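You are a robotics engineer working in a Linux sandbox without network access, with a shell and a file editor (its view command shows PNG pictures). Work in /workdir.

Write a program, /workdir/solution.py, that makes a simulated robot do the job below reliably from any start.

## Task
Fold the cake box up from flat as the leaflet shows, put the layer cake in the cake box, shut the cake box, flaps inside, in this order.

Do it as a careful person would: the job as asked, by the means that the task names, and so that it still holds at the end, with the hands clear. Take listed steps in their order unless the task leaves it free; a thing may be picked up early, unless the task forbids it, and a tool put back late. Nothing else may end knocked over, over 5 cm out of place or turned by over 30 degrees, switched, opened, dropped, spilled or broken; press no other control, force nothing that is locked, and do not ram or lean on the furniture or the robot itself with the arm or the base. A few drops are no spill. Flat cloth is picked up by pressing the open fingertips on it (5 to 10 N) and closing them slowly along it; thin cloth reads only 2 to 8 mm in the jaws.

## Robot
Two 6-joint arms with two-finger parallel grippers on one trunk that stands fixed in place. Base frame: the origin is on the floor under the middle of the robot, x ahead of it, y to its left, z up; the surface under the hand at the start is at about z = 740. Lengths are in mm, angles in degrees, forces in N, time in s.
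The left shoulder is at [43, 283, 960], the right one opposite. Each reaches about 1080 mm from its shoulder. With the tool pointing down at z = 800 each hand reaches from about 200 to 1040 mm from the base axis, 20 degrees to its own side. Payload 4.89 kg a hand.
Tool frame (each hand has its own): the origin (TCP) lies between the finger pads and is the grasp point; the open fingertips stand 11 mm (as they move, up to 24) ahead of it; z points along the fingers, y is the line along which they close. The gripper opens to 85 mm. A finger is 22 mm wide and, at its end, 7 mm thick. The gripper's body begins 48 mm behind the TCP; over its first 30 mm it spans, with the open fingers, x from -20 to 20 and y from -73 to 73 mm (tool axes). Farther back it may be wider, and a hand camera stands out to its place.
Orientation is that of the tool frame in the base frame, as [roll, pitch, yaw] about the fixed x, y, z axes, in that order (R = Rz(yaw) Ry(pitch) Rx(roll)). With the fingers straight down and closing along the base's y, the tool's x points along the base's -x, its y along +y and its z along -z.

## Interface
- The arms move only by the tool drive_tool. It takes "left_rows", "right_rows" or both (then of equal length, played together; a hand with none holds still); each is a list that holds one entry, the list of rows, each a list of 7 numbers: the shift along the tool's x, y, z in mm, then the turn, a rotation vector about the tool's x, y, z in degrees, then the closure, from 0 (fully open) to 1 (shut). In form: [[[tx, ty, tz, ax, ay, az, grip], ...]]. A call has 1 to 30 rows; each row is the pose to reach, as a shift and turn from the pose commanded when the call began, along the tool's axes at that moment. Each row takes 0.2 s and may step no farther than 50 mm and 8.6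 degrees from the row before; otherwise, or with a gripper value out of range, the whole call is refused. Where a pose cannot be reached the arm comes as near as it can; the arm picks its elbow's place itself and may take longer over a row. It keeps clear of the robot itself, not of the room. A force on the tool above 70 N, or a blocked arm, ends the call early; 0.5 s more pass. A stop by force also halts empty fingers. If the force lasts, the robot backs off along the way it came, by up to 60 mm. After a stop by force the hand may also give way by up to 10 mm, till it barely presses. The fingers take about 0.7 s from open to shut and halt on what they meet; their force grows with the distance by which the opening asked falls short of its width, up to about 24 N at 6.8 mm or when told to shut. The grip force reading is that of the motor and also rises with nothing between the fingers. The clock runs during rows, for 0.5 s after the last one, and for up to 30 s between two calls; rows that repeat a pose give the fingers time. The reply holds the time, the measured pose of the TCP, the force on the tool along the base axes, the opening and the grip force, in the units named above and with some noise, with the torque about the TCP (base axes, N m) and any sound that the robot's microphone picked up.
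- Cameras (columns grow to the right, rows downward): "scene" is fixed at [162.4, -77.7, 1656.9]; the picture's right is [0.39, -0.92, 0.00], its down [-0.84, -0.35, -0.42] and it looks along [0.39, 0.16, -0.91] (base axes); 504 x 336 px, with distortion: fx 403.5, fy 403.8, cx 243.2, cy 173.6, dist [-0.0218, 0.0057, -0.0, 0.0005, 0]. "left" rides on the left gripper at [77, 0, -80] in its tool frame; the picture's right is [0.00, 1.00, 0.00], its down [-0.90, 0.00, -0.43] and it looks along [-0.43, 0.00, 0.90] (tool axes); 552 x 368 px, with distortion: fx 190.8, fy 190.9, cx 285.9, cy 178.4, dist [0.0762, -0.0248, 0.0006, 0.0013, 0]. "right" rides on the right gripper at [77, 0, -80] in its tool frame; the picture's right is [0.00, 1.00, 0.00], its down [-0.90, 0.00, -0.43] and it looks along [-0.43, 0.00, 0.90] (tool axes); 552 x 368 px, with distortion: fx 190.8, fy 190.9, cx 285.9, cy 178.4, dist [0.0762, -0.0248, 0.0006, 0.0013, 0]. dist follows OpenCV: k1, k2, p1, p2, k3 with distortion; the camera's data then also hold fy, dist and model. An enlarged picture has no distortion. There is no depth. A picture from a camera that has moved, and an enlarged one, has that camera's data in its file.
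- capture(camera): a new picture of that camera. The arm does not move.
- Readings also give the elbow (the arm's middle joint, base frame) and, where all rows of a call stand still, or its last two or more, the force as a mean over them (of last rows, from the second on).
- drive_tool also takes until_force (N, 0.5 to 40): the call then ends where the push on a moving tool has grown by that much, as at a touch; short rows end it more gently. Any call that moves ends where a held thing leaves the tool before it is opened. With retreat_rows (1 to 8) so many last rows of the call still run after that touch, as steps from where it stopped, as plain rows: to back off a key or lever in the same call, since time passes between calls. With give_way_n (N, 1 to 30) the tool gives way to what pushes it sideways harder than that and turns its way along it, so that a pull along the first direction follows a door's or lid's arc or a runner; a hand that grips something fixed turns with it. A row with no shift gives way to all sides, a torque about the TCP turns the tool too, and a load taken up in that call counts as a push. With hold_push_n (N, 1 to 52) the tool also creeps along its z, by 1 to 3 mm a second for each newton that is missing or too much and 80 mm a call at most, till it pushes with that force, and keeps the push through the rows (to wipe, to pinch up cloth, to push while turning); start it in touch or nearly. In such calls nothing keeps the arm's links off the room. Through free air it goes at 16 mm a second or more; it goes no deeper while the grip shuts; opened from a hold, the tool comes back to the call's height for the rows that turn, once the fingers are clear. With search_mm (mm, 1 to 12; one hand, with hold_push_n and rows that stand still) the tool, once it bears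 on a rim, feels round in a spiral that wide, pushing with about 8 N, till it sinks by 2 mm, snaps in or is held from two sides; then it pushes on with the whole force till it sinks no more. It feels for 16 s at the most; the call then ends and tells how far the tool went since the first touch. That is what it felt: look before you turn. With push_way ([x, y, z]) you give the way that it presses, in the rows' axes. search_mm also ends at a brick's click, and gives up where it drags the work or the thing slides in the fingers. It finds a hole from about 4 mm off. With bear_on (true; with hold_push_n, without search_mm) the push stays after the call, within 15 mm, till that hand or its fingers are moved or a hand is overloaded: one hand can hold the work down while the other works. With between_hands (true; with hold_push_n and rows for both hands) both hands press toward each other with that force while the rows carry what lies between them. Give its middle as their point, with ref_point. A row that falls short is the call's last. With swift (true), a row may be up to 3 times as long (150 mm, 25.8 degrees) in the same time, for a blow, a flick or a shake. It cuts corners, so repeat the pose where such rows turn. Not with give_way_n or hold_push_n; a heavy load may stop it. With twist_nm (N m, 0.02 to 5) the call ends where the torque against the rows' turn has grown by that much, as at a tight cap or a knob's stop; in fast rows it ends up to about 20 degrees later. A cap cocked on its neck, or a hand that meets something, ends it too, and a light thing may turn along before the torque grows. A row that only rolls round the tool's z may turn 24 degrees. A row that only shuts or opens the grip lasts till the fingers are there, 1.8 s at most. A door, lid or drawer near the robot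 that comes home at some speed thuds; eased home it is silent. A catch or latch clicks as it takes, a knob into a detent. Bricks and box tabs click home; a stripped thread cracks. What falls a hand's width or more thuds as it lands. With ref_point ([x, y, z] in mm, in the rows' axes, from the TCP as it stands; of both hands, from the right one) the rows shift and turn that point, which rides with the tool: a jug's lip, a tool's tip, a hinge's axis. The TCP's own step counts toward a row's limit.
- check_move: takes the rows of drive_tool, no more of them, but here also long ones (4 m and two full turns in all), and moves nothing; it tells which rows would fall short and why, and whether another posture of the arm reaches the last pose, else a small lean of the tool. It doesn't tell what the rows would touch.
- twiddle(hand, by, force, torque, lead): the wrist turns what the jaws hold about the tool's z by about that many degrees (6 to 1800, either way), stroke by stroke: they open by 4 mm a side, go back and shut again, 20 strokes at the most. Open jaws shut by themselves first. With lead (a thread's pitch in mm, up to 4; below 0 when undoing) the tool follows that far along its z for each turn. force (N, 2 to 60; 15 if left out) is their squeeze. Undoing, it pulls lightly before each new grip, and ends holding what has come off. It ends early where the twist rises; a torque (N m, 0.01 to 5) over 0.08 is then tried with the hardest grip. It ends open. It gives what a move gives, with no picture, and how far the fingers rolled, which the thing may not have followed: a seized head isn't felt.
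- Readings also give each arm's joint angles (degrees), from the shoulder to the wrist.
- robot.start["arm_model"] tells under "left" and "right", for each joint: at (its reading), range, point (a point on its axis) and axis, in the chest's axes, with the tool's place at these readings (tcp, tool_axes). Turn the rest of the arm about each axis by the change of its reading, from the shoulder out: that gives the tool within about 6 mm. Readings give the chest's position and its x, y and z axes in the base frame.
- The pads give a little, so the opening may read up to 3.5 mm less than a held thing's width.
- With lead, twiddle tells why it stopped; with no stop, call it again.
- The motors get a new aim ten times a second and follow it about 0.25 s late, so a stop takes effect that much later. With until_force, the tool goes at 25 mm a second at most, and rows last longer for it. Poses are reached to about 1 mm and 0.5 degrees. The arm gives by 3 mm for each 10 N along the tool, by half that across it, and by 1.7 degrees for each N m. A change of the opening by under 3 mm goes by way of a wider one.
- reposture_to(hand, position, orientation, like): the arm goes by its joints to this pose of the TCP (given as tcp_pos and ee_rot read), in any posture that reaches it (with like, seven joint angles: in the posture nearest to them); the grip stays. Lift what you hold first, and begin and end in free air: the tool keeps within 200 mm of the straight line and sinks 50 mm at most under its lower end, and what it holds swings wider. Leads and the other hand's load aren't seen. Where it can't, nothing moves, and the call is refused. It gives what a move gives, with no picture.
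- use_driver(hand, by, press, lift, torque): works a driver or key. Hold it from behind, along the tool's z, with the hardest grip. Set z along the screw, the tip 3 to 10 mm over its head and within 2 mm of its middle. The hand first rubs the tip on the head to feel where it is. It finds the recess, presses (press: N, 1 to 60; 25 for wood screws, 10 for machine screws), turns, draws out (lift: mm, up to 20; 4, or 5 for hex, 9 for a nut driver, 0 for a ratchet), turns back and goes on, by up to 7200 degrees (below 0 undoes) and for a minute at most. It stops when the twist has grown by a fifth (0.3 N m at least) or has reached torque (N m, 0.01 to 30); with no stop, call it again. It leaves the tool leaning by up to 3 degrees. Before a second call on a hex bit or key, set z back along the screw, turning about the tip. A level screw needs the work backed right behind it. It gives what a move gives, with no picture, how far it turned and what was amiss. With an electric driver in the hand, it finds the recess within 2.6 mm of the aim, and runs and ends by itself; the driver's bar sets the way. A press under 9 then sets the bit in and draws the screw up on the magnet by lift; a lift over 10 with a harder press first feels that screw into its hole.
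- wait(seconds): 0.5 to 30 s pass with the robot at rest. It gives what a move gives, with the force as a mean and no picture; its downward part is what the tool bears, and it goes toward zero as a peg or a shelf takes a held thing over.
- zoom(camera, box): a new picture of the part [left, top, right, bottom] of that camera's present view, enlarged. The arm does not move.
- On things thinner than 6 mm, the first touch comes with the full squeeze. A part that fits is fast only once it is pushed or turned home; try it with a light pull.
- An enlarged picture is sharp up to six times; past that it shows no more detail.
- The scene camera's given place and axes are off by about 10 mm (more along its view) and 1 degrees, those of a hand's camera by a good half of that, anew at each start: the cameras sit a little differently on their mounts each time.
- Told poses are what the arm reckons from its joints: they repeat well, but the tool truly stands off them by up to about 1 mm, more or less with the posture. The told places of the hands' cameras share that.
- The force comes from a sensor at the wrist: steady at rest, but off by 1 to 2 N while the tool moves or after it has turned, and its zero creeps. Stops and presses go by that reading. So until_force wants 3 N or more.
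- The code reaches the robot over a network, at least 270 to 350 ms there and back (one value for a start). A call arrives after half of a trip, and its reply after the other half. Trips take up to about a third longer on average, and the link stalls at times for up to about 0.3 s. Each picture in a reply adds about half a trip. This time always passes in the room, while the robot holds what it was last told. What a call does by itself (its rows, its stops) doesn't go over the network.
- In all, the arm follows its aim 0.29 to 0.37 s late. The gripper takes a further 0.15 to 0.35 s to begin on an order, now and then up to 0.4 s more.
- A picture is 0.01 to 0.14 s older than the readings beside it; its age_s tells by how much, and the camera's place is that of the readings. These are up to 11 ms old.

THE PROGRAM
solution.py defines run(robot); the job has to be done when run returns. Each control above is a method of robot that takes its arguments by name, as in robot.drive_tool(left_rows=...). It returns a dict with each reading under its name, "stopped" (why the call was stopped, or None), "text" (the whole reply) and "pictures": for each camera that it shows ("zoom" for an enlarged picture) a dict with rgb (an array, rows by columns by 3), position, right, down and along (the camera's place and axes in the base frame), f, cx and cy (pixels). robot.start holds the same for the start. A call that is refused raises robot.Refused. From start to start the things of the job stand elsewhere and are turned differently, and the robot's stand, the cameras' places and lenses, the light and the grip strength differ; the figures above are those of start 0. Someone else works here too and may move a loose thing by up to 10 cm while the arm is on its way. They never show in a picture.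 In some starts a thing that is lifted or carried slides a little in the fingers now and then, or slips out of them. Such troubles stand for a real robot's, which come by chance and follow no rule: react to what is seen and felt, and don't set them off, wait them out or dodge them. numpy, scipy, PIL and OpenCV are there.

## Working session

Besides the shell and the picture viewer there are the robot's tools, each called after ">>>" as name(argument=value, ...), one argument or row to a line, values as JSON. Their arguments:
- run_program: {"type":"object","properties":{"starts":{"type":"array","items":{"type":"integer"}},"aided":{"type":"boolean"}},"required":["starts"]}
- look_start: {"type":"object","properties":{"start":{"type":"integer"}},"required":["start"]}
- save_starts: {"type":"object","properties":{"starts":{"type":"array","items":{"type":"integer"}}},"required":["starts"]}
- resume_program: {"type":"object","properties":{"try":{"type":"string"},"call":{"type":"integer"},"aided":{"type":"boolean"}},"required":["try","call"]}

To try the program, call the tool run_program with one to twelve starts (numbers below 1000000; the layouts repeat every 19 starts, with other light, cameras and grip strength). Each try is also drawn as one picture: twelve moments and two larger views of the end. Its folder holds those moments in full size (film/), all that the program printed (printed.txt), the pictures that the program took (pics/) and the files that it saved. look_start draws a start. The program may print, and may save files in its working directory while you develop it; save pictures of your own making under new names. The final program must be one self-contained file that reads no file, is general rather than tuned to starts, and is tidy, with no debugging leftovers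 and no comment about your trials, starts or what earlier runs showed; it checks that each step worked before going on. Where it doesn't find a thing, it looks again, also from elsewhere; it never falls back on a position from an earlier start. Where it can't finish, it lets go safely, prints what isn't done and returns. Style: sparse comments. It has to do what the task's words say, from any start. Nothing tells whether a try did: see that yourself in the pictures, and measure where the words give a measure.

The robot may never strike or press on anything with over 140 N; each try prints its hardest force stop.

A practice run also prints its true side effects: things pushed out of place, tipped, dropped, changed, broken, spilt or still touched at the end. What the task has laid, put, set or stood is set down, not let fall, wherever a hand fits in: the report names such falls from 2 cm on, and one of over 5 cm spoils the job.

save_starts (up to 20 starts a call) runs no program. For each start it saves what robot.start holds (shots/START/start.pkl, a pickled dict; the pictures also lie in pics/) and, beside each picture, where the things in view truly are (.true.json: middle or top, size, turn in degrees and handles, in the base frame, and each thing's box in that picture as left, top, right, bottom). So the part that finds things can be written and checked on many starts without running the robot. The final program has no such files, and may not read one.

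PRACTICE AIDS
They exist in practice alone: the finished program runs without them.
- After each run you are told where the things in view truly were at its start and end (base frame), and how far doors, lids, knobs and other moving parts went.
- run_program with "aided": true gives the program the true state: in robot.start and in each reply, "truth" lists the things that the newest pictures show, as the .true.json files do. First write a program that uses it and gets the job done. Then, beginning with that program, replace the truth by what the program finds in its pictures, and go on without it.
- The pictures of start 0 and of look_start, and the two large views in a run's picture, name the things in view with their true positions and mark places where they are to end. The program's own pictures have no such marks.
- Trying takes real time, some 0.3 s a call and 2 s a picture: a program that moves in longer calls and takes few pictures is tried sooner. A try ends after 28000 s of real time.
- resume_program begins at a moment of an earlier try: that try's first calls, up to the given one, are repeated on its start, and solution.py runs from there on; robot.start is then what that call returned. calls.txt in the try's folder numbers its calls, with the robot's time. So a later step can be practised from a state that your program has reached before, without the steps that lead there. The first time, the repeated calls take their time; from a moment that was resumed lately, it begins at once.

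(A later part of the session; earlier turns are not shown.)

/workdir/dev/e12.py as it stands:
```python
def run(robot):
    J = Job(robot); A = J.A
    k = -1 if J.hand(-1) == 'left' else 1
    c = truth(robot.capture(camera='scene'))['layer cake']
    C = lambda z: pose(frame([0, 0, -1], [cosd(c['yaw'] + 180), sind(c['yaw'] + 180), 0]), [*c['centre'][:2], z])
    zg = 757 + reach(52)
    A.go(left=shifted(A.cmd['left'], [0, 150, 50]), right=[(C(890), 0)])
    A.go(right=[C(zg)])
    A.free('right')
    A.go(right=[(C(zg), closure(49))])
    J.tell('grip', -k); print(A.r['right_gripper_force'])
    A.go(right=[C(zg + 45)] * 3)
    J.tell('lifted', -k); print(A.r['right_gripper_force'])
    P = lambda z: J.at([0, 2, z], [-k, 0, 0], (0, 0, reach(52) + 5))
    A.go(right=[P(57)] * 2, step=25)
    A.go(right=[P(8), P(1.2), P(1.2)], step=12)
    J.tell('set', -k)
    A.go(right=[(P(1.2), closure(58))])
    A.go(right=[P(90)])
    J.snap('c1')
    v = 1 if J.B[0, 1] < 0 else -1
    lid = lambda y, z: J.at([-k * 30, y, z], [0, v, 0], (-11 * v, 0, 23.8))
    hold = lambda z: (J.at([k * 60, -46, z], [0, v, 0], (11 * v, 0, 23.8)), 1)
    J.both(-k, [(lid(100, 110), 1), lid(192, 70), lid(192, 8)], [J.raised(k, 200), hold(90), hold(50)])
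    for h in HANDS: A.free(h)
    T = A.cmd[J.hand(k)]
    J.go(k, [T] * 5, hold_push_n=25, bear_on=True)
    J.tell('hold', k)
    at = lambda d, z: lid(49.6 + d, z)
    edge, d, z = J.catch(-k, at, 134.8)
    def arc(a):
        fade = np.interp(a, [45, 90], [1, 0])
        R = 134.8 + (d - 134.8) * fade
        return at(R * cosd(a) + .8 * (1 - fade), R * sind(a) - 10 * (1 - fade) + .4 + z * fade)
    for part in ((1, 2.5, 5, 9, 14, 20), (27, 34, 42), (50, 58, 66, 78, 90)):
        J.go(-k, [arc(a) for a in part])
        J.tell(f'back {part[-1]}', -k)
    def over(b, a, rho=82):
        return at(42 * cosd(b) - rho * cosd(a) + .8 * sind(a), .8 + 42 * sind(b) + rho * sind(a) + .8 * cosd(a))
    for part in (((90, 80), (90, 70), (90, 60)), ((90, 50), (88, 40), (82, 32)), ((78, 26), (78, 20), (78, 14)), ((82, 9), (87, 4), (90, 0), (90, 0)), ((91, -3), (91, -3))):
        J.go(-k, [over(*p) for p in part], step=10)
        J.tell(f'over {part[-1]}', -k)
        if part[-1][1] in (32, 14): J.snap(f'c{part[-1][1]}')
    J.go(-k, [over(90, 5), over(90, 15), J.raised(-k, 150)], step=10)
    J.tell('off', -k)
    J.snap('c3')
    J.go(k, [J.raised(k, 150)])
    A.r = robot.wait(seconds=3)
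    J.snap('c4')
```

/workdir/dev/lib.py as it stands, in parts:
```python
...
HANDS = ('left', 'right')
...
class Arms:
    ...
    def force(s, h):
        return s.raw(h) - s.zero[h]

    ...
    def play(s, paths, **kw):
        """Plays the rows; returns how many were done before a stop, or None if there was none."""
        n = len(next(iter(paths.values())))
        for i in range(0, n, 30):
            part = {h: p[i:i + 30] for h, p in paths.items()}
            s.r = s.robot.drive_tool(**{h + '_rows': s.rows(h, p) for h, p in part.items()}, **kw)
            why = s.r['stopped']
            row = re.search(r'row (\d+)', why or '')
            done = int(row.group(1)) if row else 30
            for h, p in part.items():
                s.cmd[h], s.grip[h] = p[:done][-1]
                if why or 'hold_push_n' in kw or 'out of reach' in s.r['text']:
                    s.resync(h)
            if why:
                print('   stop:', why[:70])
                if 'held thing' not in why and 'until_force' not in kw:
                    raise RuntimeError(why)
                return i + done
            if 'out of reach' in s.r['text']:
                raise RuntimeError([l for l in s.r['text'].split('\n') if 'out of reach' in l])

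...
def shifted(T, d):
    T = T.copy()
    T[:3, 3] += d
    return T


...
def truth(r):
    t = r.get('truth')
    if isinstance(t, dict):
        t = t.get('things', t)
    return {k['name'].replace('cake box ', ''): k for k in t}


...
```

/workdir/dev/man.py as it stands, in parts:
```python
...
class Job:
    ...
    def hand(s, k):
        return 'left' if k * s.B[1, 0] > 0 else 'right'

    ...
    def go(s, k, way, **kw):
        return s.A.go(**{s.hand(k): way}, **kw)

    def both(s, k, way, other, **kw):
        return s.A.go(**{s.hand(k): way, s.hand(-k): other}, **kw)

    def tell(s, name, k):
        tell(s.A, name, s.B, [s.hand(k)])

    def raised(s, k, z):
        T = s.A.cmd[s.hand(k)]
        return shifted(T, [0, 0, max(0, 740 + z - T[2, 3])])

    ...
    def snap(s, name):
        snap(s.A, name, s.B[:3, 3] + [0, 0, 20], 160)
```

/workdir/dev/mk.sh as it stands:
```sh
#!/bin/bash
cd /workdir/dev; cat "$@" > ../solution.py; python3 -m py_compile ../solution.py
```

View /workdir/pics/m.png

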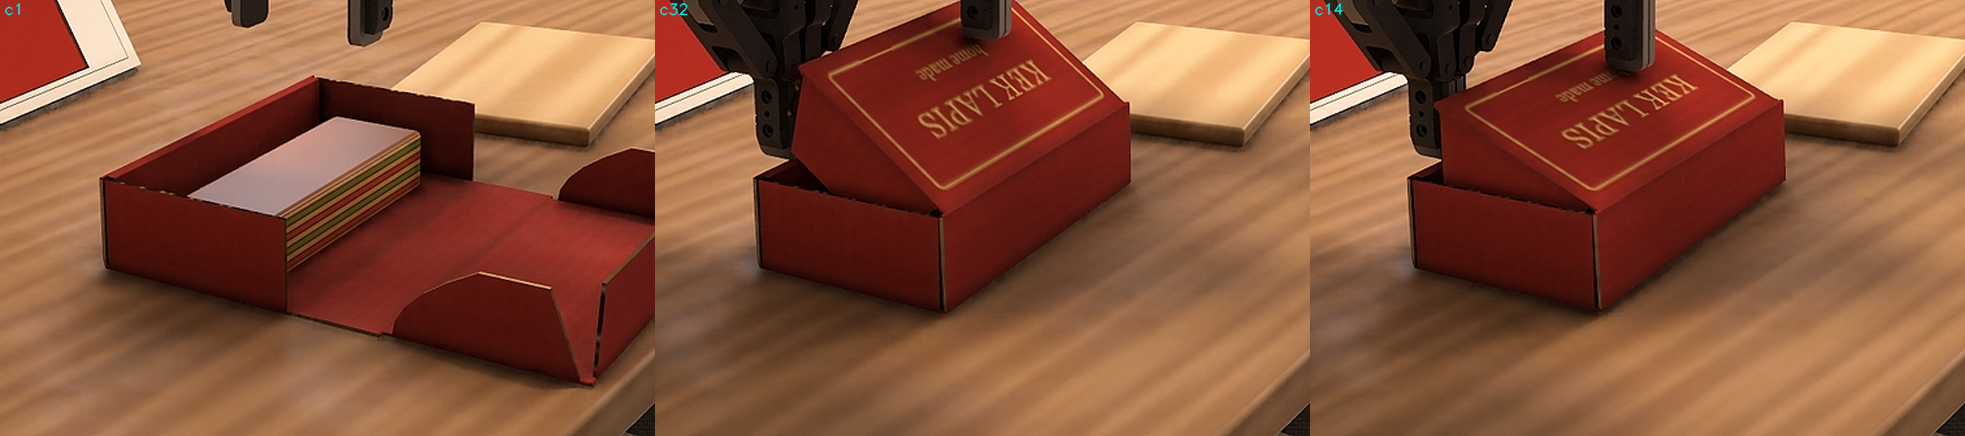

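```bash
cd /workdir && python3 - <<'E'
s=open('dev/e12.py').read()
a=s.index("    c = truth("); b=s.index("    v = 1 if")
s=s[:a]+s[b:]
s=s.replace("[k * 60, -46, z]","[k * 55, -40.5, z]").replace("J.both(-k, [(lid(100, 110), 1), lid(192, 70), lid(192, 8)], [J.raised(k, 200), hold(90), hold(50)])","J.go(k, [hold(50)])")
a=s.index("    for part in ((1, 2.5"); b=s.index("    def over(")
s=s[:a]+"    J.go(-k, [arc(a) for a in (1, 2.5, 5, 9, 14, 20, 27, 34, 42, 50, 58, 66, 78, 90)])\n"+s[b:]
a=s.index("    for part in (((90, 80)"); b=s.index("    J.go(-k, [over(90, 5)")
s=s[:a]+'''    for part in ((80, 70, 60, 50, 40), (33, 28), (24, 20), (17, 14)):
        J.go(-k, [over(92, p, 75) for p in part], step=10)
        J.tell(f'over {part[-1]}', -k)
        if A.force(J.hand(-k))[2] > 8: return
    J.snap('c14')
    J.go(k, [hold(50), shifted(hold(70)[0], J.B[:3, 1] * -20), shifted(hold(150)[0], J.B[:3, 1] * -20)])
    for part in ((10, 6), (3, 0, 0), (-3, -3)):
        J.go(-k, [over(92, p, 75) for p in part], step=10)
        J.tell(f'over {part[-1]}', -k)
'''+s[b:]
s=s.replace("over(90, 5), over(90, 15)","over(92, 5, 75), over(92, 15, 75)").replace("    J.go(k, [J.raised(k, 150)])\n","")
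open('dev/e13.py','w').write(s)
s=open('dev/lib.py').read()
s=s.replace("            why = s.r['stopped']\n","            why = s.r['stopped']\n            for l in s.r['text'].split('\\n'):\n                if 'click' in l or 'sound' in l or 'thud' in l: print('   heard:', l, [k for k in s.r if not k.startswith(HANDS)])\n")
open('dev/lib.py','w').write(s)
E
dev/mk.sh lib.py man.py e13.py
```

```text
(no output)
```

>>> resume_program(
  try="025_start18",
  call=101,
  aided=true,
)

```text
start 18: the program ran to its end; ended at 247 s after 21 calls; force stops 0; side effects: none; picture: runs/026_start18/film.png
truly, at the start (base frame, mm): cake box middle [515.0, 159.0, 741.0], turned 94.0 degrees; layer cake middle [536.0, -103.0, 767.0], turned 105.0 degrees; cake box inside top [514.0, 159.0, 742.0], turned 94.0 degrees; cake board middle [536.0, -103.0, 746.0], turned 101.0 degrees; cake box left side middle [524.0, 47.0, 741.0], turned to -0.0 degrees (shut 90.0, open 0.0); cake box left front ear middle [598.0, 53.0, 741.0], turned to -0.0 degrees (shut 90.0, open 0.0); cake box right front ear middle [580.0, 276.0, 741.0], turned to -0.0 degrees (shut 90.0, open 0.0); cake box right side middle [506.0, 271.0, 741.0], turned to -0.0 degrees (shut 90.0, open 0.0); cake box left lid wing middle [383.0, 46.0, 741.0], turned to 0.0 degrees (shut 90.0, open 0.0); box leaflet middle [830.0, 229.0, 873.0], turned -84.0 degrees; cake box front wall middle [586.0, 164.0, 741.0], turned to -0.0 degrees (shut 90.0, open 0.0); cake box wall top middle [609.0, 166.0, 741.0], turned to -0.0 degrees (shut 90.0, open 0.0); cake box inner wall middle [632.0, 168.0, 741.0], turned to -0.0 degrees (shut 90.0, open 0.0); cake box back wall middle [445.0, 153.0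, 741.0], turned to 0.0 degrees (shut 90.0, open 0.0); cake box right lid wing middle [367.0, 250.0, 741.0], turned to 0.0 degrees (shut 90.0, open 0.0); cake box lid middle [378.0, 148.0, 741.0], turned to 0.0 degrees (shut 90.0, open 0.0)
truly, at the end (base frame, mm): cake box middle [519.0, 159.0, 741.0], turned 96.0 degrees; layer cake middle [517.0, 158.0, 757.0], turned 96.0 degrees; cake box inside top [518.0, 158.0, 742.0], turned 96.0 degrees; cake box lid flap middle [481.0, 155.0, 859.0], turned to 92.9 degrees (shut 90.0, open 0.0); cake box lid middle [454.0, 152.0, 819.0], turned to 50.9 degrees (shut 90.0, open 0.0); cake box left lid wing middle [478.0, 67.0, 818.0], turned to 91.9 degrees (shut 90.0, open 0.0); cake box wall top middle [566.0, 163.0, 783.0], turned to 92.5 degrees (shut 90.0, open 0.0); cake box inner wall middle [564.0, 163.0, 762.0], turned to 86.5 degrees (shut 90.0, open 0.0); cake box front wall middle [569.0, 163.0, 762.0], turned to 89.3 degrees (shut 90.0, open 0.0); cake box left side middle [528.0, 68.0, 762.0], turned to 89.4 degrees (shut 90.0, open 0.0); cake box right lid wing middle [461.0, 240.0, 818.0], turned to 91.9 degrees (shut 90.0, open 0.0); cake box back wall middle [457.0, 152.0, 758.0], turned to 52.0 degrees (shut 90.0, open 0.0); cake box right side middle [510.0, 249.0, 762.0], turned to 89.4 degrees (shut 90.0, open 0.0); box leaflet middle [830.0, 229.0, 873.0], turned -84.0 degrees; cake board middle [536.0, -103.0, 746.0], turned 101.0 degrees
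truly, parts that move: cake box left side turns from 90 (shut) to 0 (open) degrees: -0 at the start, -0 to 89.5 on the way, 89.4 at the end; cake box left front ear turns from 90 (shut) to 0 (open) degrees: -0 at the start, -0 to -0 on the way, -0 at the end; cake box right front ear turns from 90 (shut) to 0 (open) degrees: -0 at the start, -0 to -0 on the way, -0 at the end; cake box right side turns from 90 (shut) to 0 (open) degrees: -0 at the start, -0 to 89.5 on the way, 89.4 at the end; cake box left lid wing turns from 90 (shut) to 0 (open) degrees: 0 at the start, 0 to 92 on the way, 91.9 at the end; cake box front wall turns from 90 (shut) to 0 (open) degrees: -0 at the start, -0 to 89.3 on the way, 89.3 at the end; cake box wall top turns from 90 (shut) to 0 (open) degrees: -0 at the start, -0 to 92.7 on the way, 92.5 at the end; cake box inner wall turns from 90 (shut) to 0 (open) degrees: -0 at the start, -0 to 86.5 on the way, 86.5 at the end
hold t=216 l p[55.1 -53.4 66.9] f[3.0 3.9 23.5] box 519,159,742 y94 t2 LS=90 RS=90 FW=89 WT=92 IW=86 LW=92 RW=92 FL=93
   catch z -0.3 d 132.6 at [134.7 0.2] push 6.8 fz 3.8
over 40 t=226 r p[-30.4 2.4 115.6] f[-0.1 2.2 0.8] box 519,159,742 y95 t1 LS=89 RS=89 FW=89 WT=93 IW=86 BW=92 LID=47 LW=92 RW=92 FL=98
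over 28 t=227 r p[-30.2 -6.7 102.2] f[-0.2 1.5 1.4] box 519,159,742 y95 t1 LS=89 RS=89 FW=89 WT=93 IW=86 BW=92 LID=60 LW=92 RW=92 FL=105
over 20 t=229 r p[-30.1 -10.6 93.1] f[-0.4 0.6 1.3] box 519,159,741 y95 t1 LS=89 RS=89 FW=89 WT=93 IW=86 BW=92 LID=68 LW=92 RW=92 FL=105
over 14 t=230 r p[-30.0 -13.0 85.6] f[-1.5 1.7 2.7] box 519,159,741 y95 t0 LS=89 RS=89 FW=89 WT=93 IW=86 BW=92 LID=74 LW=92 RW=92 FL=104
  > c14 box 519,159,741 y95 t0 LS=89 RS=89 FW=89 WT=93 IW=86 BW=92 LID=74 LW=92 RW=92 FL=104
over 6 t=234 r p[-30.3 -15.7 74.5] f[-0.7 0.9 1.1] box 519,159,741 y96 t0 LS=89 RS=89 FW=89 WT=92 IW=86 BW=92 LID=83 LW=92 RW=92 FL=97
over 0 t=236 r p[-30.3 -15.6 67.7] f[-0.7 0.9 2.5] box 519,159,741 y96 t0 LS=89 RS=89 FW=89 WT=92 IW=86 BW=91 LID=89 LW=92 RW=92 FL=94
over -3 t=238 r p[-30.3 -15.6 64.0] f[-0.8 0.1 2.6] box 519,159,741 y96 t0 LS=89 RS=89 FW=89 WT=92 IW=86 BW=91 LID=92 LW=92 RW=92 FL=94
off t=241 r p[-30.8 -16.1 149.2] f[-0.5 0.0 -0.6] box 519,159,741 y96 t0 LS=89 RS=89 FW=89 WT=92 IW=86 BW=52 LID=51 LW=92 RW=92 FL=93
  > c3 box 519,159,741 y96 t0 LS=89 RS=89 FW=89 WT=92 IW=86 BW=52 LID=51 LW=92 RW=92 FL=93
  > c4 box 519,159,741 y96 t0 LS=89 RS=89 FW=89 WT=92 IW=86 BW=52 LID=51 LW=92 RW=92 FL=93
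```

```bash
cd /workdir; ls; ls dev runs; cat dev/lib.py
```

```text
__pycache__
dev
geom.py
pics
runs
shots
show_truth.py
solution.py
start0
dev:
e1.py
e10.py
e11.py
e12.py
e13.py
e2.py
e3.py
e4.py
e5.py
e6.py
e7.py
e8.py
e9.py
gview.py
lib.py
man.py
mk.sh
mont.py
rect.py

runs:
002_start12
003_start3
004_start3
005_start2
006_start3
007_start3
008_start3
009_start3
010_start3
011_start18
011_start7
012_start18
013_start18
014_start12
014_start18
015_start18
016_start18
017_start18
018_start18
019_start18
020_start18
021_start18
022_start18
023_start18
024_start18
025_start18
026_start18
import re
import time
import cv2
import numpy as np
from scipy.spatial.transform import Rotation as Rot, Slerp

np.set_printoptions(precision=1, suppress=True, linewidth=160)
HANDS = ('left', 'right')


def pose(R, p):
    T = np.eye(4)
    T[:3, :3] = R
    T[:3, 3] = p
    return T


def rot(axis, deg):
    v = np.eye(3)['xyz'.index(axis)] if isinstance(axis, str) else np.asarray(axis, float) / np.linalg.norm(axis)
    return Rot.from_rotvec(v * np.radians(deg)).as_matrix()


def frame(z, x):
    z = np.asarray(z, float) / np.linalg.norm(z)
    x = np.asarray(x, float) - z * np.dot(x, z)
    x /= np.linalg.norm(x)
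    return np.column_stack([x, np.cross(z, x), z])


def angle(Ra, Rb):
    return np.degrees(Rot.from_matrix(Ra.T @ Rb).magnitude())


def blend(A, B, t):
    v = Rot.from_matrix(A[:3, :3].T @ B[:3, :3]).as_rotvec()
    return pose(A[:3, :3] @ Rot.from_rotvec(v * t).as_matrix(), A[:3, 3] + t * (B[:3, 3] - A[:3, 3]))


class Arms:
    def __init__(s, robot):
        s.robot = robot
        s.r = robot.start
        s.cmd = {h: s.meas(h) for h in HANDS}
        s.known = {h: 2 for h in HANDS}
        s.zero = {h: s.raw(h) for h in HANDS}
        s.grip = {h: float(np.clip(1 - s.r[h + '_grip_width'] / 85, 0, 1)) for h in HANDS}

    def meas(s, h):
        return pose(Rot.from_euler('xyz', s.r[h + '_ee_rot'], degrees=True).as_matrix(), s.r[h + '_tcp_pos'])

    def raw(s, h):
        return np.array(s.r[h + '_force'])

    def force(s, h):
        return s.raw(h) - s.zero[h]

    def free(s, h):
        """The hand stands in free air: zero its force and refine the estimate of its commanded pose."""
        s.zero[h] = s.raw(h)
        off = np.linalg.norm(s.meas(h)[:3, 3] - s.cmd[h][:3, 3])
        if off > 2:
            if s.known[h]:
                print('   short by', round(off, 1), h, [l for l in s.r['text'].split('\n') if 'short' in l or 'reach' in l])
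            s.known[h] = 0
        s.cmd[h] = blend(s.cmd[h], s.meas(h), 1 / (1 + s.known[h]))
        s.known[h] = min(s.known[h] + 1, 6)

    def rows(s, h, path):
        inv = np.linalg.inv(s.cmd[h])
        out = []
        for T, g in path:
            D = inv @ T
            out.append([*map(float, D[:3, 3]), *map(float, Rot.from_matrix(D[:3, :3]).as_rotvec(degrees=True)), float(g)])
        return [out]

    def resync(s, h):
        T = s.meas(h)
        f = T[:3, :3].T @ s.force(h)
        T[:3, 3] -= T[:3, :3] @ (f * [.15, .15, .3])
        s.cmd[h], s.known[h] = T, 0

    def play(s, paths, **kw):
        """Plays the rows; returns how many were done before a stop, or None if there was none."""
        n = len(next(iter(paths.values())))
        for i in range(0, n, 30):
            part = {h: p[i:i + 30] for h, p in paths.items()}
            s.r = s.robot.drive_tool(**{h + '_rows': s.rows(h, p) for h, p in part.items()}, **kw)
            why = s.r['stopped']
            for l in s.r['text'].split('\n'):
                if 'click' in l or 'sound' in l or 'thud' in l: print('   heard:', l, [k for k in s.r if not k.startswith(HANDS)])
            row = re.search(r'row (\d+)', why or '')
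            done = int(row.group(1)) if row else 30
            for h, p in part.items():
                s.cmd[h], s.grip[h] = p[:done][-1]
                if why or 'hold_push_n' in kw or 'out of reach' in s.r['text']:
                    s.resync(h)
            if why:
                print('   stop:', why[:70])
                if 'held thing' not in why and 'until_force' not in kw:
                    raise RuntimeError(why)
                return i + done
            if 'out of reach' in s.r['text']:
                raise RuntimeError([l for l in s.r['text'].split('\n') if 'out of reach' in l])

    def go(s, left=None, right=None, step=40, turn=8, **kw):
        """left/right: a pose, (pose, grip) or a list of these; lists of both hands run in step."""
        ways = {}
        for h, w in (('left', left), ('right', right)):
            if w is not None:
                g, ways[h] = s.grip[h], [(s.cmd[h], s.grip[h])]
                for k in (w if isinstance(w, list) else [w]):
                    T, g = k if isinstance(k, tuple) else (k, g)
                    ways[h].append((T, g))
        m = max(len(w) for w in ways.values())
        ways = {h: w + [w[-1]] * (m - len(w)) for h, w in ways.items()}
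        paths = {h: [] for h in ways}
        for i in range(1, m):
            n = 1
            for w in ways.values():
                A, B = w[i - 1][0], w[i][0]
                n = max(n, int(np.ceil(np.linalg.norm(A[:3, 3] - B[:3, 3]) / step - 1e-6)), int(np.ceil(angle(A[:3, :3], B[:3, :3]) / turn - 1e-6)))
            for h, w in ways.items():
                (A, ga), (B, gb) = w[i - 1], w[i]
                paths[h] += [(blend(A, B, k / n), ga + (gb - ga) * k / n) for k in range(1, n + 1)]
        done = s.play(paths, **kw)
        if done is not None and 'held thing' in s.r['stopped']:
            return s.go(**{h: p[done - 1:] for h, p in paths.items()}, step=step, turn=turn, **kw)
        return done is None


def shifted(T, d):
    T = T.copy()
    T[:3, 3] += d
    return T


def tip_pose(R, p, off):
    """The tool pose with turn R whose tool-frame point off lies at p."""
    return pose(R, np.asarray(p, float) - R @ np.asarray(off, float))


def truth(r):
    t = r.get('truth')
    if isinstance(t, dict):
        t = t.get('things', t)
    return {k['name'].replace('cake box ', ''): k for k in t}


def box_frame(r):
    b = truth(r)['cake box']
    return pose(rot('z', b['yaw']), [b['centre'][0], b['centre'][1], 740])


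def project(p, X):
    d = np.atleast_2d(X) - p['position']
    z = d @ p['along']
    return np.column_stack([p['cx'] + p['f'] * (d @ p['right']) / z, p['cy'] + p['f'] * (d @ p['down']) / z])


def snap(A, name, X, half=190):
    p = A.robot.start['pictures']['scene'] if 'scene' in A.robot.start.get('pictures', {}) else A.robot.capture(camera='scene')['pictures']['scene']
    c = project(p, X)[0]
    w = half * p['f'] / np.linalg.norm(np.asarray(X) - p['position'])
    h = w * 2 / 3
    c = np.clip(c, [w, h], [504 - w, 336 - h])
    r = A.robot.zoom(camera='scene', box=[int(c[0] - w), int(c[1] - h), int(c[0] + w), int(c[1] + h)])
    cv2.imwrite(name + '.png', r['pictures']['zoom']['rgb'][:, :, ::-1])
    if 'truth' in r:
        state(r, name)
    return r


SHORT = {'left side': 'LS', 'right side': 'RS', 'left front ear': 'LE', 'right front ear': 'RE', 'front wall': 'FW', 'wall top': 'WT', 'inner wall': 'IW',
         'back wall': 'BW', 'lid': 'LID', 'left lid wing': 'LW', 'right lid wing': 'RW', 'lid flap': 'FL'}


WATCH = list(SHORT.values())


def st(r):
    T = truth(r)
    b = T.get('cake box')
    return (f"box {b['centre'][0]:.0f},{b['centre'][1]:.0f},{b['centre'][2]:.0f} y{b['yaw']:.0f} t{b['tilt']} " if b else '') + ' '.join(f"{v}={T[k]['now']:.0f}" for k, v in SHORT.items() if k in T and v in WATCH and abs(T[k]['now']) >= .5)


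def state(r, name=''):
    print('  >', name, st(r))


def v3(v):
    return '[' + ' '.join(f'{x:.1f}' for x in v) + ']'


def tell(A, name, B=None, hands=HANDS):
    B = np.eye(4) if B is None else B
    print(name, f"t={A.r['time_s']:.0f}", ' | '.join(f"{h[0]} p{v3((np.linalg.inv(B) @ A.meas(h))[:3, 3])} f{v3(B[:3, :3].T @ A.force(h))}" + (f" w{A.r[h + '_grip_width']}" if A.r[h + '_grip_width'] > .05 else '') for h in hands), st(A.r) if 'truth' in A.r else '')
    extra = [l for l in A.r['text'].split('\n') if not l.startswith(('left_', 'right_', 'left joints', 'right joints', 'chest', 'time', 'stopped'))]
    if extra:
        print('   !!', extra)
```

```bash
cd /workdir; cat dev/man.py; cat dev/e13.py
```

```text
def sind(a):
    return np.sin(np.radians(a))


def cosd(a):
    return np.cos(np.radians(a))


def reach(w):
    """How far the fingertips stand ahead of the TCP at opening w."""
    return 23.8 + 57.15 * (np.sqrt(1 - (w / 114.3 - .106) ** 2) - .994)


def closure(w):
    return float(np.clip(1 - w / 85, 0, 1))


class Job:
    def __init__(s, robot):
        s.robot, s.A = robot, Arms(robot)
        s.B = box_frame(robot.start)

    def locate(s):
        s.B = box_frame(s.A.r)

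    def hand(s, k):
        return 'left' if k * s.B[1, 0] > 0 else 'right'

    def at(s, p, x, off, lean=(0, 0)):
        """Tool pose whose tool point off is at box point p; tool x about along x; the wrist leans toward lean (degrees)."""
        z = [-np.tan(np.radians(lean[0])), -np.tan(np.radians(lean[1])), -1]
        return s.B @ tip_pose(frame(z, x), p, off)

    def go(s, k, way, **kw):
        return s.A.go(**{s.hand(k): way}, **kw)

    def both(s, k, way, other, **kw):
        return s.A.go(**{s.hand(k): way, s.hand(-k): other}, **kw)

    def tell(s, name, k):
        tell(s.A, name, s.B, [s.hand(k)])

    def raised(s, k, z):
        T = s.A.cmd[s.hand(k)]
        return shifted(T, [0, 0, max(0, 740 + z - T[2, 3])])

    def holder(s, k, x, y, w, z):
        return s.at([k * x, y, z], [k, 0, 0], (11, 0, reach(w)), (20 * k, 0)), closure(w)

    def swap(s, k, start, x, y, w, z=75):
        """Hand k goes to the start of its stroke while the other hand takes up holding the card down."""
        T, g = start
        over = shifted(T, [0, 0, 740 + z + 24 - T[2, 3]])
        s.both(k, [s.raised(k, z + 24), (over, g), shifted(T, [0, 0, 8])], [s.raised(-k, z + 24), s.holder(-k, x, y, w, z), s.holder(-k, x, y, w, 5)])
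        for h in HANDS:
            s.A.free(h)
        s.bear(-k)

    def catch(s, k, at, r):
        """Slide the fingertip along the table against the card's edge; returns where the edge is."""
        h = s.hand(k)
        out = at(1, 0)[:3, 3] - at(0, 0)[:3, 3]
        where = lambda: (s.A.meas(h)[:3, 3] - at(0, 0)[:3, 3]) @ np.column_stack([out, [0, 0, 1]])
        z = -.7
        for _ in range(5):
            s.go(k, [at(r + 5, z)] * 3)
            push = s.A.force(h)[2]
            if push > 1.2:
                break
            z -= 1
        z += (push - 1.5) * .3
        d = r - 2.2
        for _ in range(5):
            s.go(k, [at(d, z)] * 3, step=4)
            push = s.A.force(h) @ out
            if push > 6:
                break
            d -= 1.2
        print(f'   catch z {z:.1f} d {d:.1f} at {v3(where())} push {push:.1f} fz {s.A.force(h)[2]:.1f}')
        return where()[0], d, z

    def stroke(s, k, at, r, top, dwell=2, name='', back=60):
        """at(d, z): pose with the finger's leading edge d outside of the crease at height z."""
        _, d, z = s.catch(k, at, r)

        def arc(a):
            fade = np.interp(a, [45, 90], [1, 0])
            if a <= 90:
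                out, up = (r + (d - r) * fade) * cosd(a) + .8 * sind(a) * (1 - fade), (r + (d - r) * fade) * sind(a) - 7 * (1 - fade)
            else:
                out, up = (r - 7) * cosd(a) + .8 * sind(a), (r - 7) * sind(a) + .8 - .8 * cosd(a)
            return at(out, up + z + .4)
        s.go(k, [arc(a) for a in [3, 7, 13, 22, 33, 45, *np.linspace(45, top, int(np.ceil((top - 45) / 15)) + 1)[1:]]] + [arc(top)] * dwell)
        s.tell(name + ' top', k)
        if back is not None:
            s.go(k, [arc(a) for a in np.linspace(top, back, 5)[1:]])
            s.tell(name + ' rest', k)

    def bear(s, k):
        T = s.A.cmd[s.hand(k)]
        s.go(k, [T] * 4, hold_push_n=15, bear_on=True, push_way=[float(v) for v in -T[2, :3]])

    def side_at(s, k):
        return lambda d, z: s.at([k * (91 + d), 0, z], [k, 0, 0], (-11, 0, 23.8))

    def ear(s, k):
        """The shut fingertip rolls on the ear's outer face, corner after corner, so that it does not drag the side along."""
        def at(a):
            e = np.array([-sind(a), -cosd(a)])
            corner, rho = ((-11, 7), 46) if a < 34 else ((-7, 13), 39) if a < 90 else ((7, 13), 25)
            x, y = [94, -47.4] + rho * e - corner + .8 * np.array([cosd(a), -sind(a)])
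            return s.at([k * x, y, np.interp(a, [0, 90], [7, 14])], [k, 0, 0], (0, 0, 23.8))
        return at

    def fold_ear(s, k, top=145):
        at = s.ear(k)
        s.go(k, [at(a) for a in (-55, -40, -25, -10, 5, 20, 34, 48)], step=15)
        s.tell('ear 48', k)
        s.go(k, [at(a) for a in (62, 76, 90)] + [at(a) for a in np.linspace(90, top, 5)[1:]] + [at(top)] * 2, step=15)
        s.tell('ear top', k)
        s.go(k, [at(a) for a in np.linspace(top, 60, 5)[1:]])
        s.tell('ear rest', k)

    def front_at(s, k, x=15):
        v = 1 if s.B[0, 1] < 0 else -1
        return lambda y, z: s.at([k * x, y, z], [0, v, 0], (11 * v, 0, 23.8))

    def raise_front(s, k):
        at0 = s.front_at(k)
        at = lambda d, z: at0(-49.5 - d, z)
        edge, d, z = s.catch(k, at, 88)
        first = [at(47 + (d - 47) * cosd(a), (d - 47) * sind(a) + z + .4) for a in (3, 7, 13, 22, 33, 45)]
        s.go(k, first + first[-1:])
        s.tell('bite', k)
        s.go(k, [first[-2], first[-3], at(d + 4, 10), at(d + 6, 1)])
        s.tell('let down', k)
        def arc(a):
            R = np.interp(a, [0, 45, 90], [edge - 3, edge - 4, edge - 2])
            return at(R * cosd(a), max(R * sind(a) - np.interp(a, [40, 90], [9, 18]), 1))
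        for part in ((6, 9, 14, 20), (27, 34, 42), (50, 58, 66), (78, 90)):
            s.go(k, [arc(a) for a in part])
            s.tell(f'front {part[-1]}', k)
        return at

    def roll_at(s, k):
        def at(f, u, lean, slack=0, dz=0):
            d = lambda a: np.array([-cosd(a), sind(a)])
            foot, n = np.array([-49.5, .8]), d(180 - lean)
            ridge = foot + 42.2 * d(f) + 4.8 * d(f + np.interp(u, [85, 160, 180], [8, 25, 55]))
            c = ridge + 25 * d(f + u) + (.8 + 7 * max(0, sind(180 - f - u - lean))) * d(f + u - 90)
            w = max(((c - foot) @ d(f + 90) + .8) / (n @ d(f + 90)), (c - ridge) @ n + .8, (c - foot - 42.2 * d(f)) @ n + .8) + slack
            w = max(w, 0)
            return s.at([k * 20, c[0], c[1] + dz], [k, 0, 0], (0, -k * w / 2, reach(w)), (0, -lean)), closure(w)
        return at

    def roll(s, k):
        at = s.roll_at(k)
        T, g = at(28, 75, 20, 22)
        s.go(k, [s.raised(k, 120), (shifted(T, [0, 0, 30]), g), T])
        s.A.free(s.hand(k))
        s.go(k, [at(f, u, 20, sl) for f, u, sl in ((38, 82, 20), (48, 88, 17), (56, 96, 14), (62, 105, 10), (64, 108, 5), (66, 108, 0))], step=6)
        s.tell('roll 108', k)
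        s.go(k, [at(f, u, 20) for f, u in ((72, 108), (78, 108), (84, 109), (89, 112))], step=5)
        s.tell('roll 112', k)
        s.snap('r1')
        s.go(k, [at(90, u, l) for u, l in ((120, 18), (130, 15), (140, 11), (150, 7), (160, 3), (170, 0), (180, 0))], step=2)
        s.tell('roll 180', k)
        T, g = at(90, 180, 0)
        s.go(k, [(T, 1)] * 3)
        s.tell('shut', k)
        s.snap('r2')
        for dz in (2, 4, 6, 9, 12):
            s.go(k, [(shifted(T, [0, 0, -dz]), 1)] * 2)
            s.tell(f'down {dz}', k)
        s.go(k, [(shifted(T, [0, 0, -12]), closure(16))] * 4)
        s.tell('open', k)
        s.snap('r4')

    def snap(s, name):
        snap(s.A, name, s.B[:3, 3] + [0, 0, 20], 160)

def run(robot):
    J = Job(robot); A = J.A
    k = -1 if J.hand(-1) == 'left' else 1
    v = 1 if J.B[0, 1] < 0 else -1
    lid = lambda y, z: J.at([-k * 30, y, z], [0, v, 0], (-11 * v, 0, 23.8))
    hold = lambda z: (J.at([k * 55, -40.5, z], [0, v, 0], (11 * v, 0, 23.8)), 1)
    J.go(k, [hold(50)])
    for h in HANDS: A.free(h)
    T = A.cmd[J.hand(k)]
    J.go(k, [T] * 5, hold_push_n=25, bear_on=True)
    J.tell('hold', k)
    at = lambda d, z: lid(49.6 + d, z)
    edge, d, z = J.catch(-k, at, 134.8)
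    def arc(a):
        fade = np.interp(a, [45, 90], [1, 0])
        R = 134.8 + (d - 134.8) * fade
        return at(R * cosd(a) + .8 * (1 - fade), R * sind(a) - 10 * (1 - fade) + .4 + z * fade)
    J.go(-k, [arc(a) for a in (1, 2.5, 5, 9, 14, 20, 27, 34, 42, 50, 58, 66, 78, 90)])
    def over(b, a, rho=82):
        return at(42 * cosd(b) - rho * cosd(a) + .8 * sind(a), .8 + 42 * sind(b) + rho * sind(a) + .8 * cosd(a))
    for part in ((80, 70, 60, 50, 40), (33, 28), (24, 20), (17, 14)):
        J.go(-k, [over(92, p, 75) for p in part], step=10)
        J.tell(f'over {part[-1]}', -k)
        if A.force(J.hand(-k))[2] > 8: return
    J.snap('c14')
    J.go(k, [hold(50), shifted(hold(70)[0], J.B[:3, 1] * -20), shifted(hold(150)[0], J.B[:3, 1] * -20)])
    for part in ((10, 6), (3, 0, 0), (-3, -3)):
        J.go(-k, [over(92, p, 75) for p in part], step=10)
        J.tell(f'over {part[-1]}', -k)
    J.go(-k, [over(92, 5, 75), over(92, 15, 75), J.raised(-k, 150)], step=10)
    J.tell('off', -k)
    J.snap('c3')
    A.r = robot.wait(seconds=3)
    J.snap('c4')
```

```bash
cd /workdir; ls pics runs/026_start18 runs/026_start18/film; cat runs/026_start18/printed.txt; cat dev/e11.py dev/e12.py
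```

```text
pics:
a.png
all_scene.png
m.png

runs/026_start18:
c14.png
c3.png
c4.png
calls.txt
film
film.png
pics
printed.txt
solution.py

runs/026_start18/film:
00_185s.png
01_196s.png
02_196s.png
03_212s.png
04_226s.png
05_226s.png
06_230s.png
07_230s.png
08_241s.png
09_246s.png
10_246s.png
11_247s.png
hold t=216 l p[55.1 -53.4 66.9] f[3.0 3.9 23.5] box 519,159,742 y94 t2 LS=90 RS=90 FW=89 WT=92 IW=86 LW=92 RW=92 FL=93
   catch z -0.3 d 132.6 at [134.7 0.2] push 6.8 fz 3.8
over 40 t=226 r p[-30.4 2.4 115.6] f[-0.1 2.2 0.8] box 519,159,742 y95 t1 LS=89 RS=89 FW=89 WT=93 IW=86 BW=92 LID=47 LW=92 RW=92 FL=98
over 28 t=227 r p[-30.2 -6.7 102.2] f[-0.2 1.5 1.4] box 519,159,742 y95 t1 LS=89 RS=89 FW=89 WT=93 IW=86 BW=92 LID=60 LW=92 RW=92 FL=105
over 20 t=229 r p[-30.1 -10.6 93.1] f[-0.4 0.6 1.3] box 519,159,741 y95 t1 LS=89 RS=89 FW=89 WT=93 IW=86 BW=92 LID=68 LW=92 RW=92 FL=105
over 14 t=230 r p[-30.0 -13.0 85.6] f[-1.5 1.7 2.7] box 519,159,741 y95 t0 LS=89 RS=89 FW=89 WT=93 IW=86 BW=92 LID=74 LW=92 RW=92 FL=104
  > c14 box 519,159,741 y95 t0 LS=89 RS=89 FW=89 WT=93 IW=86 BW=92 LID=74 LW=92 RW=92 FL=104
over 6 t=234 r p[-30.3 -15.7 74.5] f[-0.7 0.9 1.1] box 519,159,741 y96 t0 LS=89 RS=89 FW=89 WT=92 IW=86 BW=92 LID=83 LW=92 RW=92 FL=97
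over 0 t=236 r p[-30.3 -15.6 67.7] f[-0.7 0.9 2.5] box 519,159,741 y96 t0 LS=89 RS=89 FW=89 WT=92 IW=86 BW=91 LID=89 LW=92 RW=92 FL=94
over -3 t=238 r p[-30.3 -15.6 64.0] f[-0.8 0.1 2.6] box 519,159,741 y96 t0 LS=89 RS=89 FW=89 WT=92 IW=86 BW=91 LID=92 LW=92 RW=92 FL=94
off t=241 r p[-30.8 -16.1 149.2] f[-0.5 0.0 -0.6] box 519,159,741 y96 t0 LS=89 RS=89 FW=89 WT=92 IW=86 BW=52 LID=51 LW=92 RW=92 FL=93
  > c3 box 519,159,741 y96 t0 LS=89 RS=89 FW=89 WT=92 IW=86 BW=52 LID=51 LW=92 RW=92 FL=93
  > c4 box 519,159,741 y96 t0 LS=89 RS=89 FW=89 WT=92 IW=86 BW=52 LID=51 LW=92 RW=92 FL=93

def run(robot):
    J = Job(robot); A = J.A
    k = -1 if J.hand(-1) == 'left' else 1
    print([l for l in robot.start['text'].split('\n') if 'click' in l])
    J.go(k, [J.raised(k, 120)])
    wing = lambda k: lambda d, z: J.at([k * (87.5 + d), 150, z], [k, 0, 0], (-11, 0, 23.8))
    for j in (k, -k):
        J.swap(j, (wing(j)(40, 0), 1), 35, 113, 30)
        J.stroke(j, wing(j), 34.8, 178, name='wing')
    J.snap('w1')
    v = 1 if J.B[0, 1] < 0 else -1
    flap = lambda d, z: J.at([-k * 35, 183.6 + d, z], [0, v, 0], (-11 * v, 0, 23.8))
    J.go(-k, [J.raised(-k, 90), flap(40, 66), flap(40, 8)])
    A.free(J.hand(-k))
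    J.stroke(-k, flap, 34, 178, name='flap')
    J.snap('w2')
    J.both(k, [J.raised(k, 150)], [J.raised(-k, 150)])
    J.tell('clear', k)
    J.snap('w3')

def run(robot):
    J = Job(robot); A = J.A
    k = -1 if J.hand(-1) == 'left' else 1
    c = truth(robot.capture(camera='scene'))['layer cake']
    C = lambda z: pose(frame([0, 0, -1], [cosd(c['yaw'] + 180), sind(c['yaw'] + 180), 0]), [*c['centre'][:2], z])
    zg = 757 + reach(52)
    A.go(left=shifted(A.cmd['left'], [0, 150, 50]), right=[(C(890), 0)])
    A.go(right=[C(zg)])
    A.free('right')
    A.go(right=[(C(zg), closure(49))])
    J.tell('grip', -k); print(A.r['right_gripper_force'])
    A.go(right=[C(zg + 45)] * 3)
    J.tell('lifted', -k); print(A.r['right_gripper_force'])
    P = lambda z: J.at([0, 2, z], [-k, 0, 0], (0, 0, reach(52) + 5))
    A.go(right=[P(57)] * 2, step=25)
    A.go(right=[P(8), P(1.2), P(1.2)], step=12)
    J.tell('set', -k)
    A.go(right=[(P(1.2), closure(58))])
    A.go(right=[P(90)])
    J.snap('c1')
    v = 1 if J.B[0, 1] < 0 else -1
    lid = lambda y, z: J.at([-k * 30, y, z], [0, v, 0], (-11 * v, 0, 23.8))
    hold = lambda z: (J.at([k * 60, -46, z], [0, v, 0], (11 * v, 0, 23.8)), 1)
    J.both(-k, [(lid(100, 110), 1), lid(192, 70), lid(192, 8)], [J.raised(k, 200), hold(90), hold(50)])
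    for h in HANDS: A.free(h)
    T = A.cmd[J.hand(k)]
    J.go(k, [T] * 5, hold_push_n=25, bear_on=True)
    J.tell('hold', k)
    at = lambda d, z: lid(49.6 + d, z)
    edge, d, z = J.catch(-k, at, 134.8)
    def arc(a):
        fade = np.interp(a, [45, 90], [1, 0])
        R = 134.8 + (d - 134.8) * fade
        return at(R * cosd(a) + .8 * (1 - fade), R * sind(a) - 10 * (1 - fade) + .4 + z * fade)
    for part in ((1, 2.5, 5, 9, 14, 20), (27, 34, 42), (50, 58, 66, 78, 90)):
        J.go(-k, [arc(a) for a in part])
        J.tell(f'back {part[-1]}', -k)
    def over(b, a, rho=82):
        return at(42 * cosd(b) - rho * cosd(a) + .8 * sind(a), .8 + 42 * sind(b) + rho * sind(a) + .8 * cosd(a))
    for part in (((90, 80), (90, 70), (90, 60)), ((90, 50), (88, 40), (82, 32)), ((78, 26), (78, 20), (78, 14)), ((82, 9), (87, 4), (90, 0), (90, 0)), ((91, -3), (91, -3))):
        J.go(-k, [over(*p) for p in part], step=10)
        J.tell(f'over {part[-1]}', -k)
        if part[-1][1] in (32, 14): J.snap(f'c{part[-1][1]}')
    J.go(-k, [over(90, 5), over(90, 15), J.raised(-k, 150)], step=10)
    J.tell('off', -k)
    J.snap('c3')
    J.go(k, [J.raised(k, 150)])
    A.r = robot.wait(seconds=3)
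    J.snap('c4')
```

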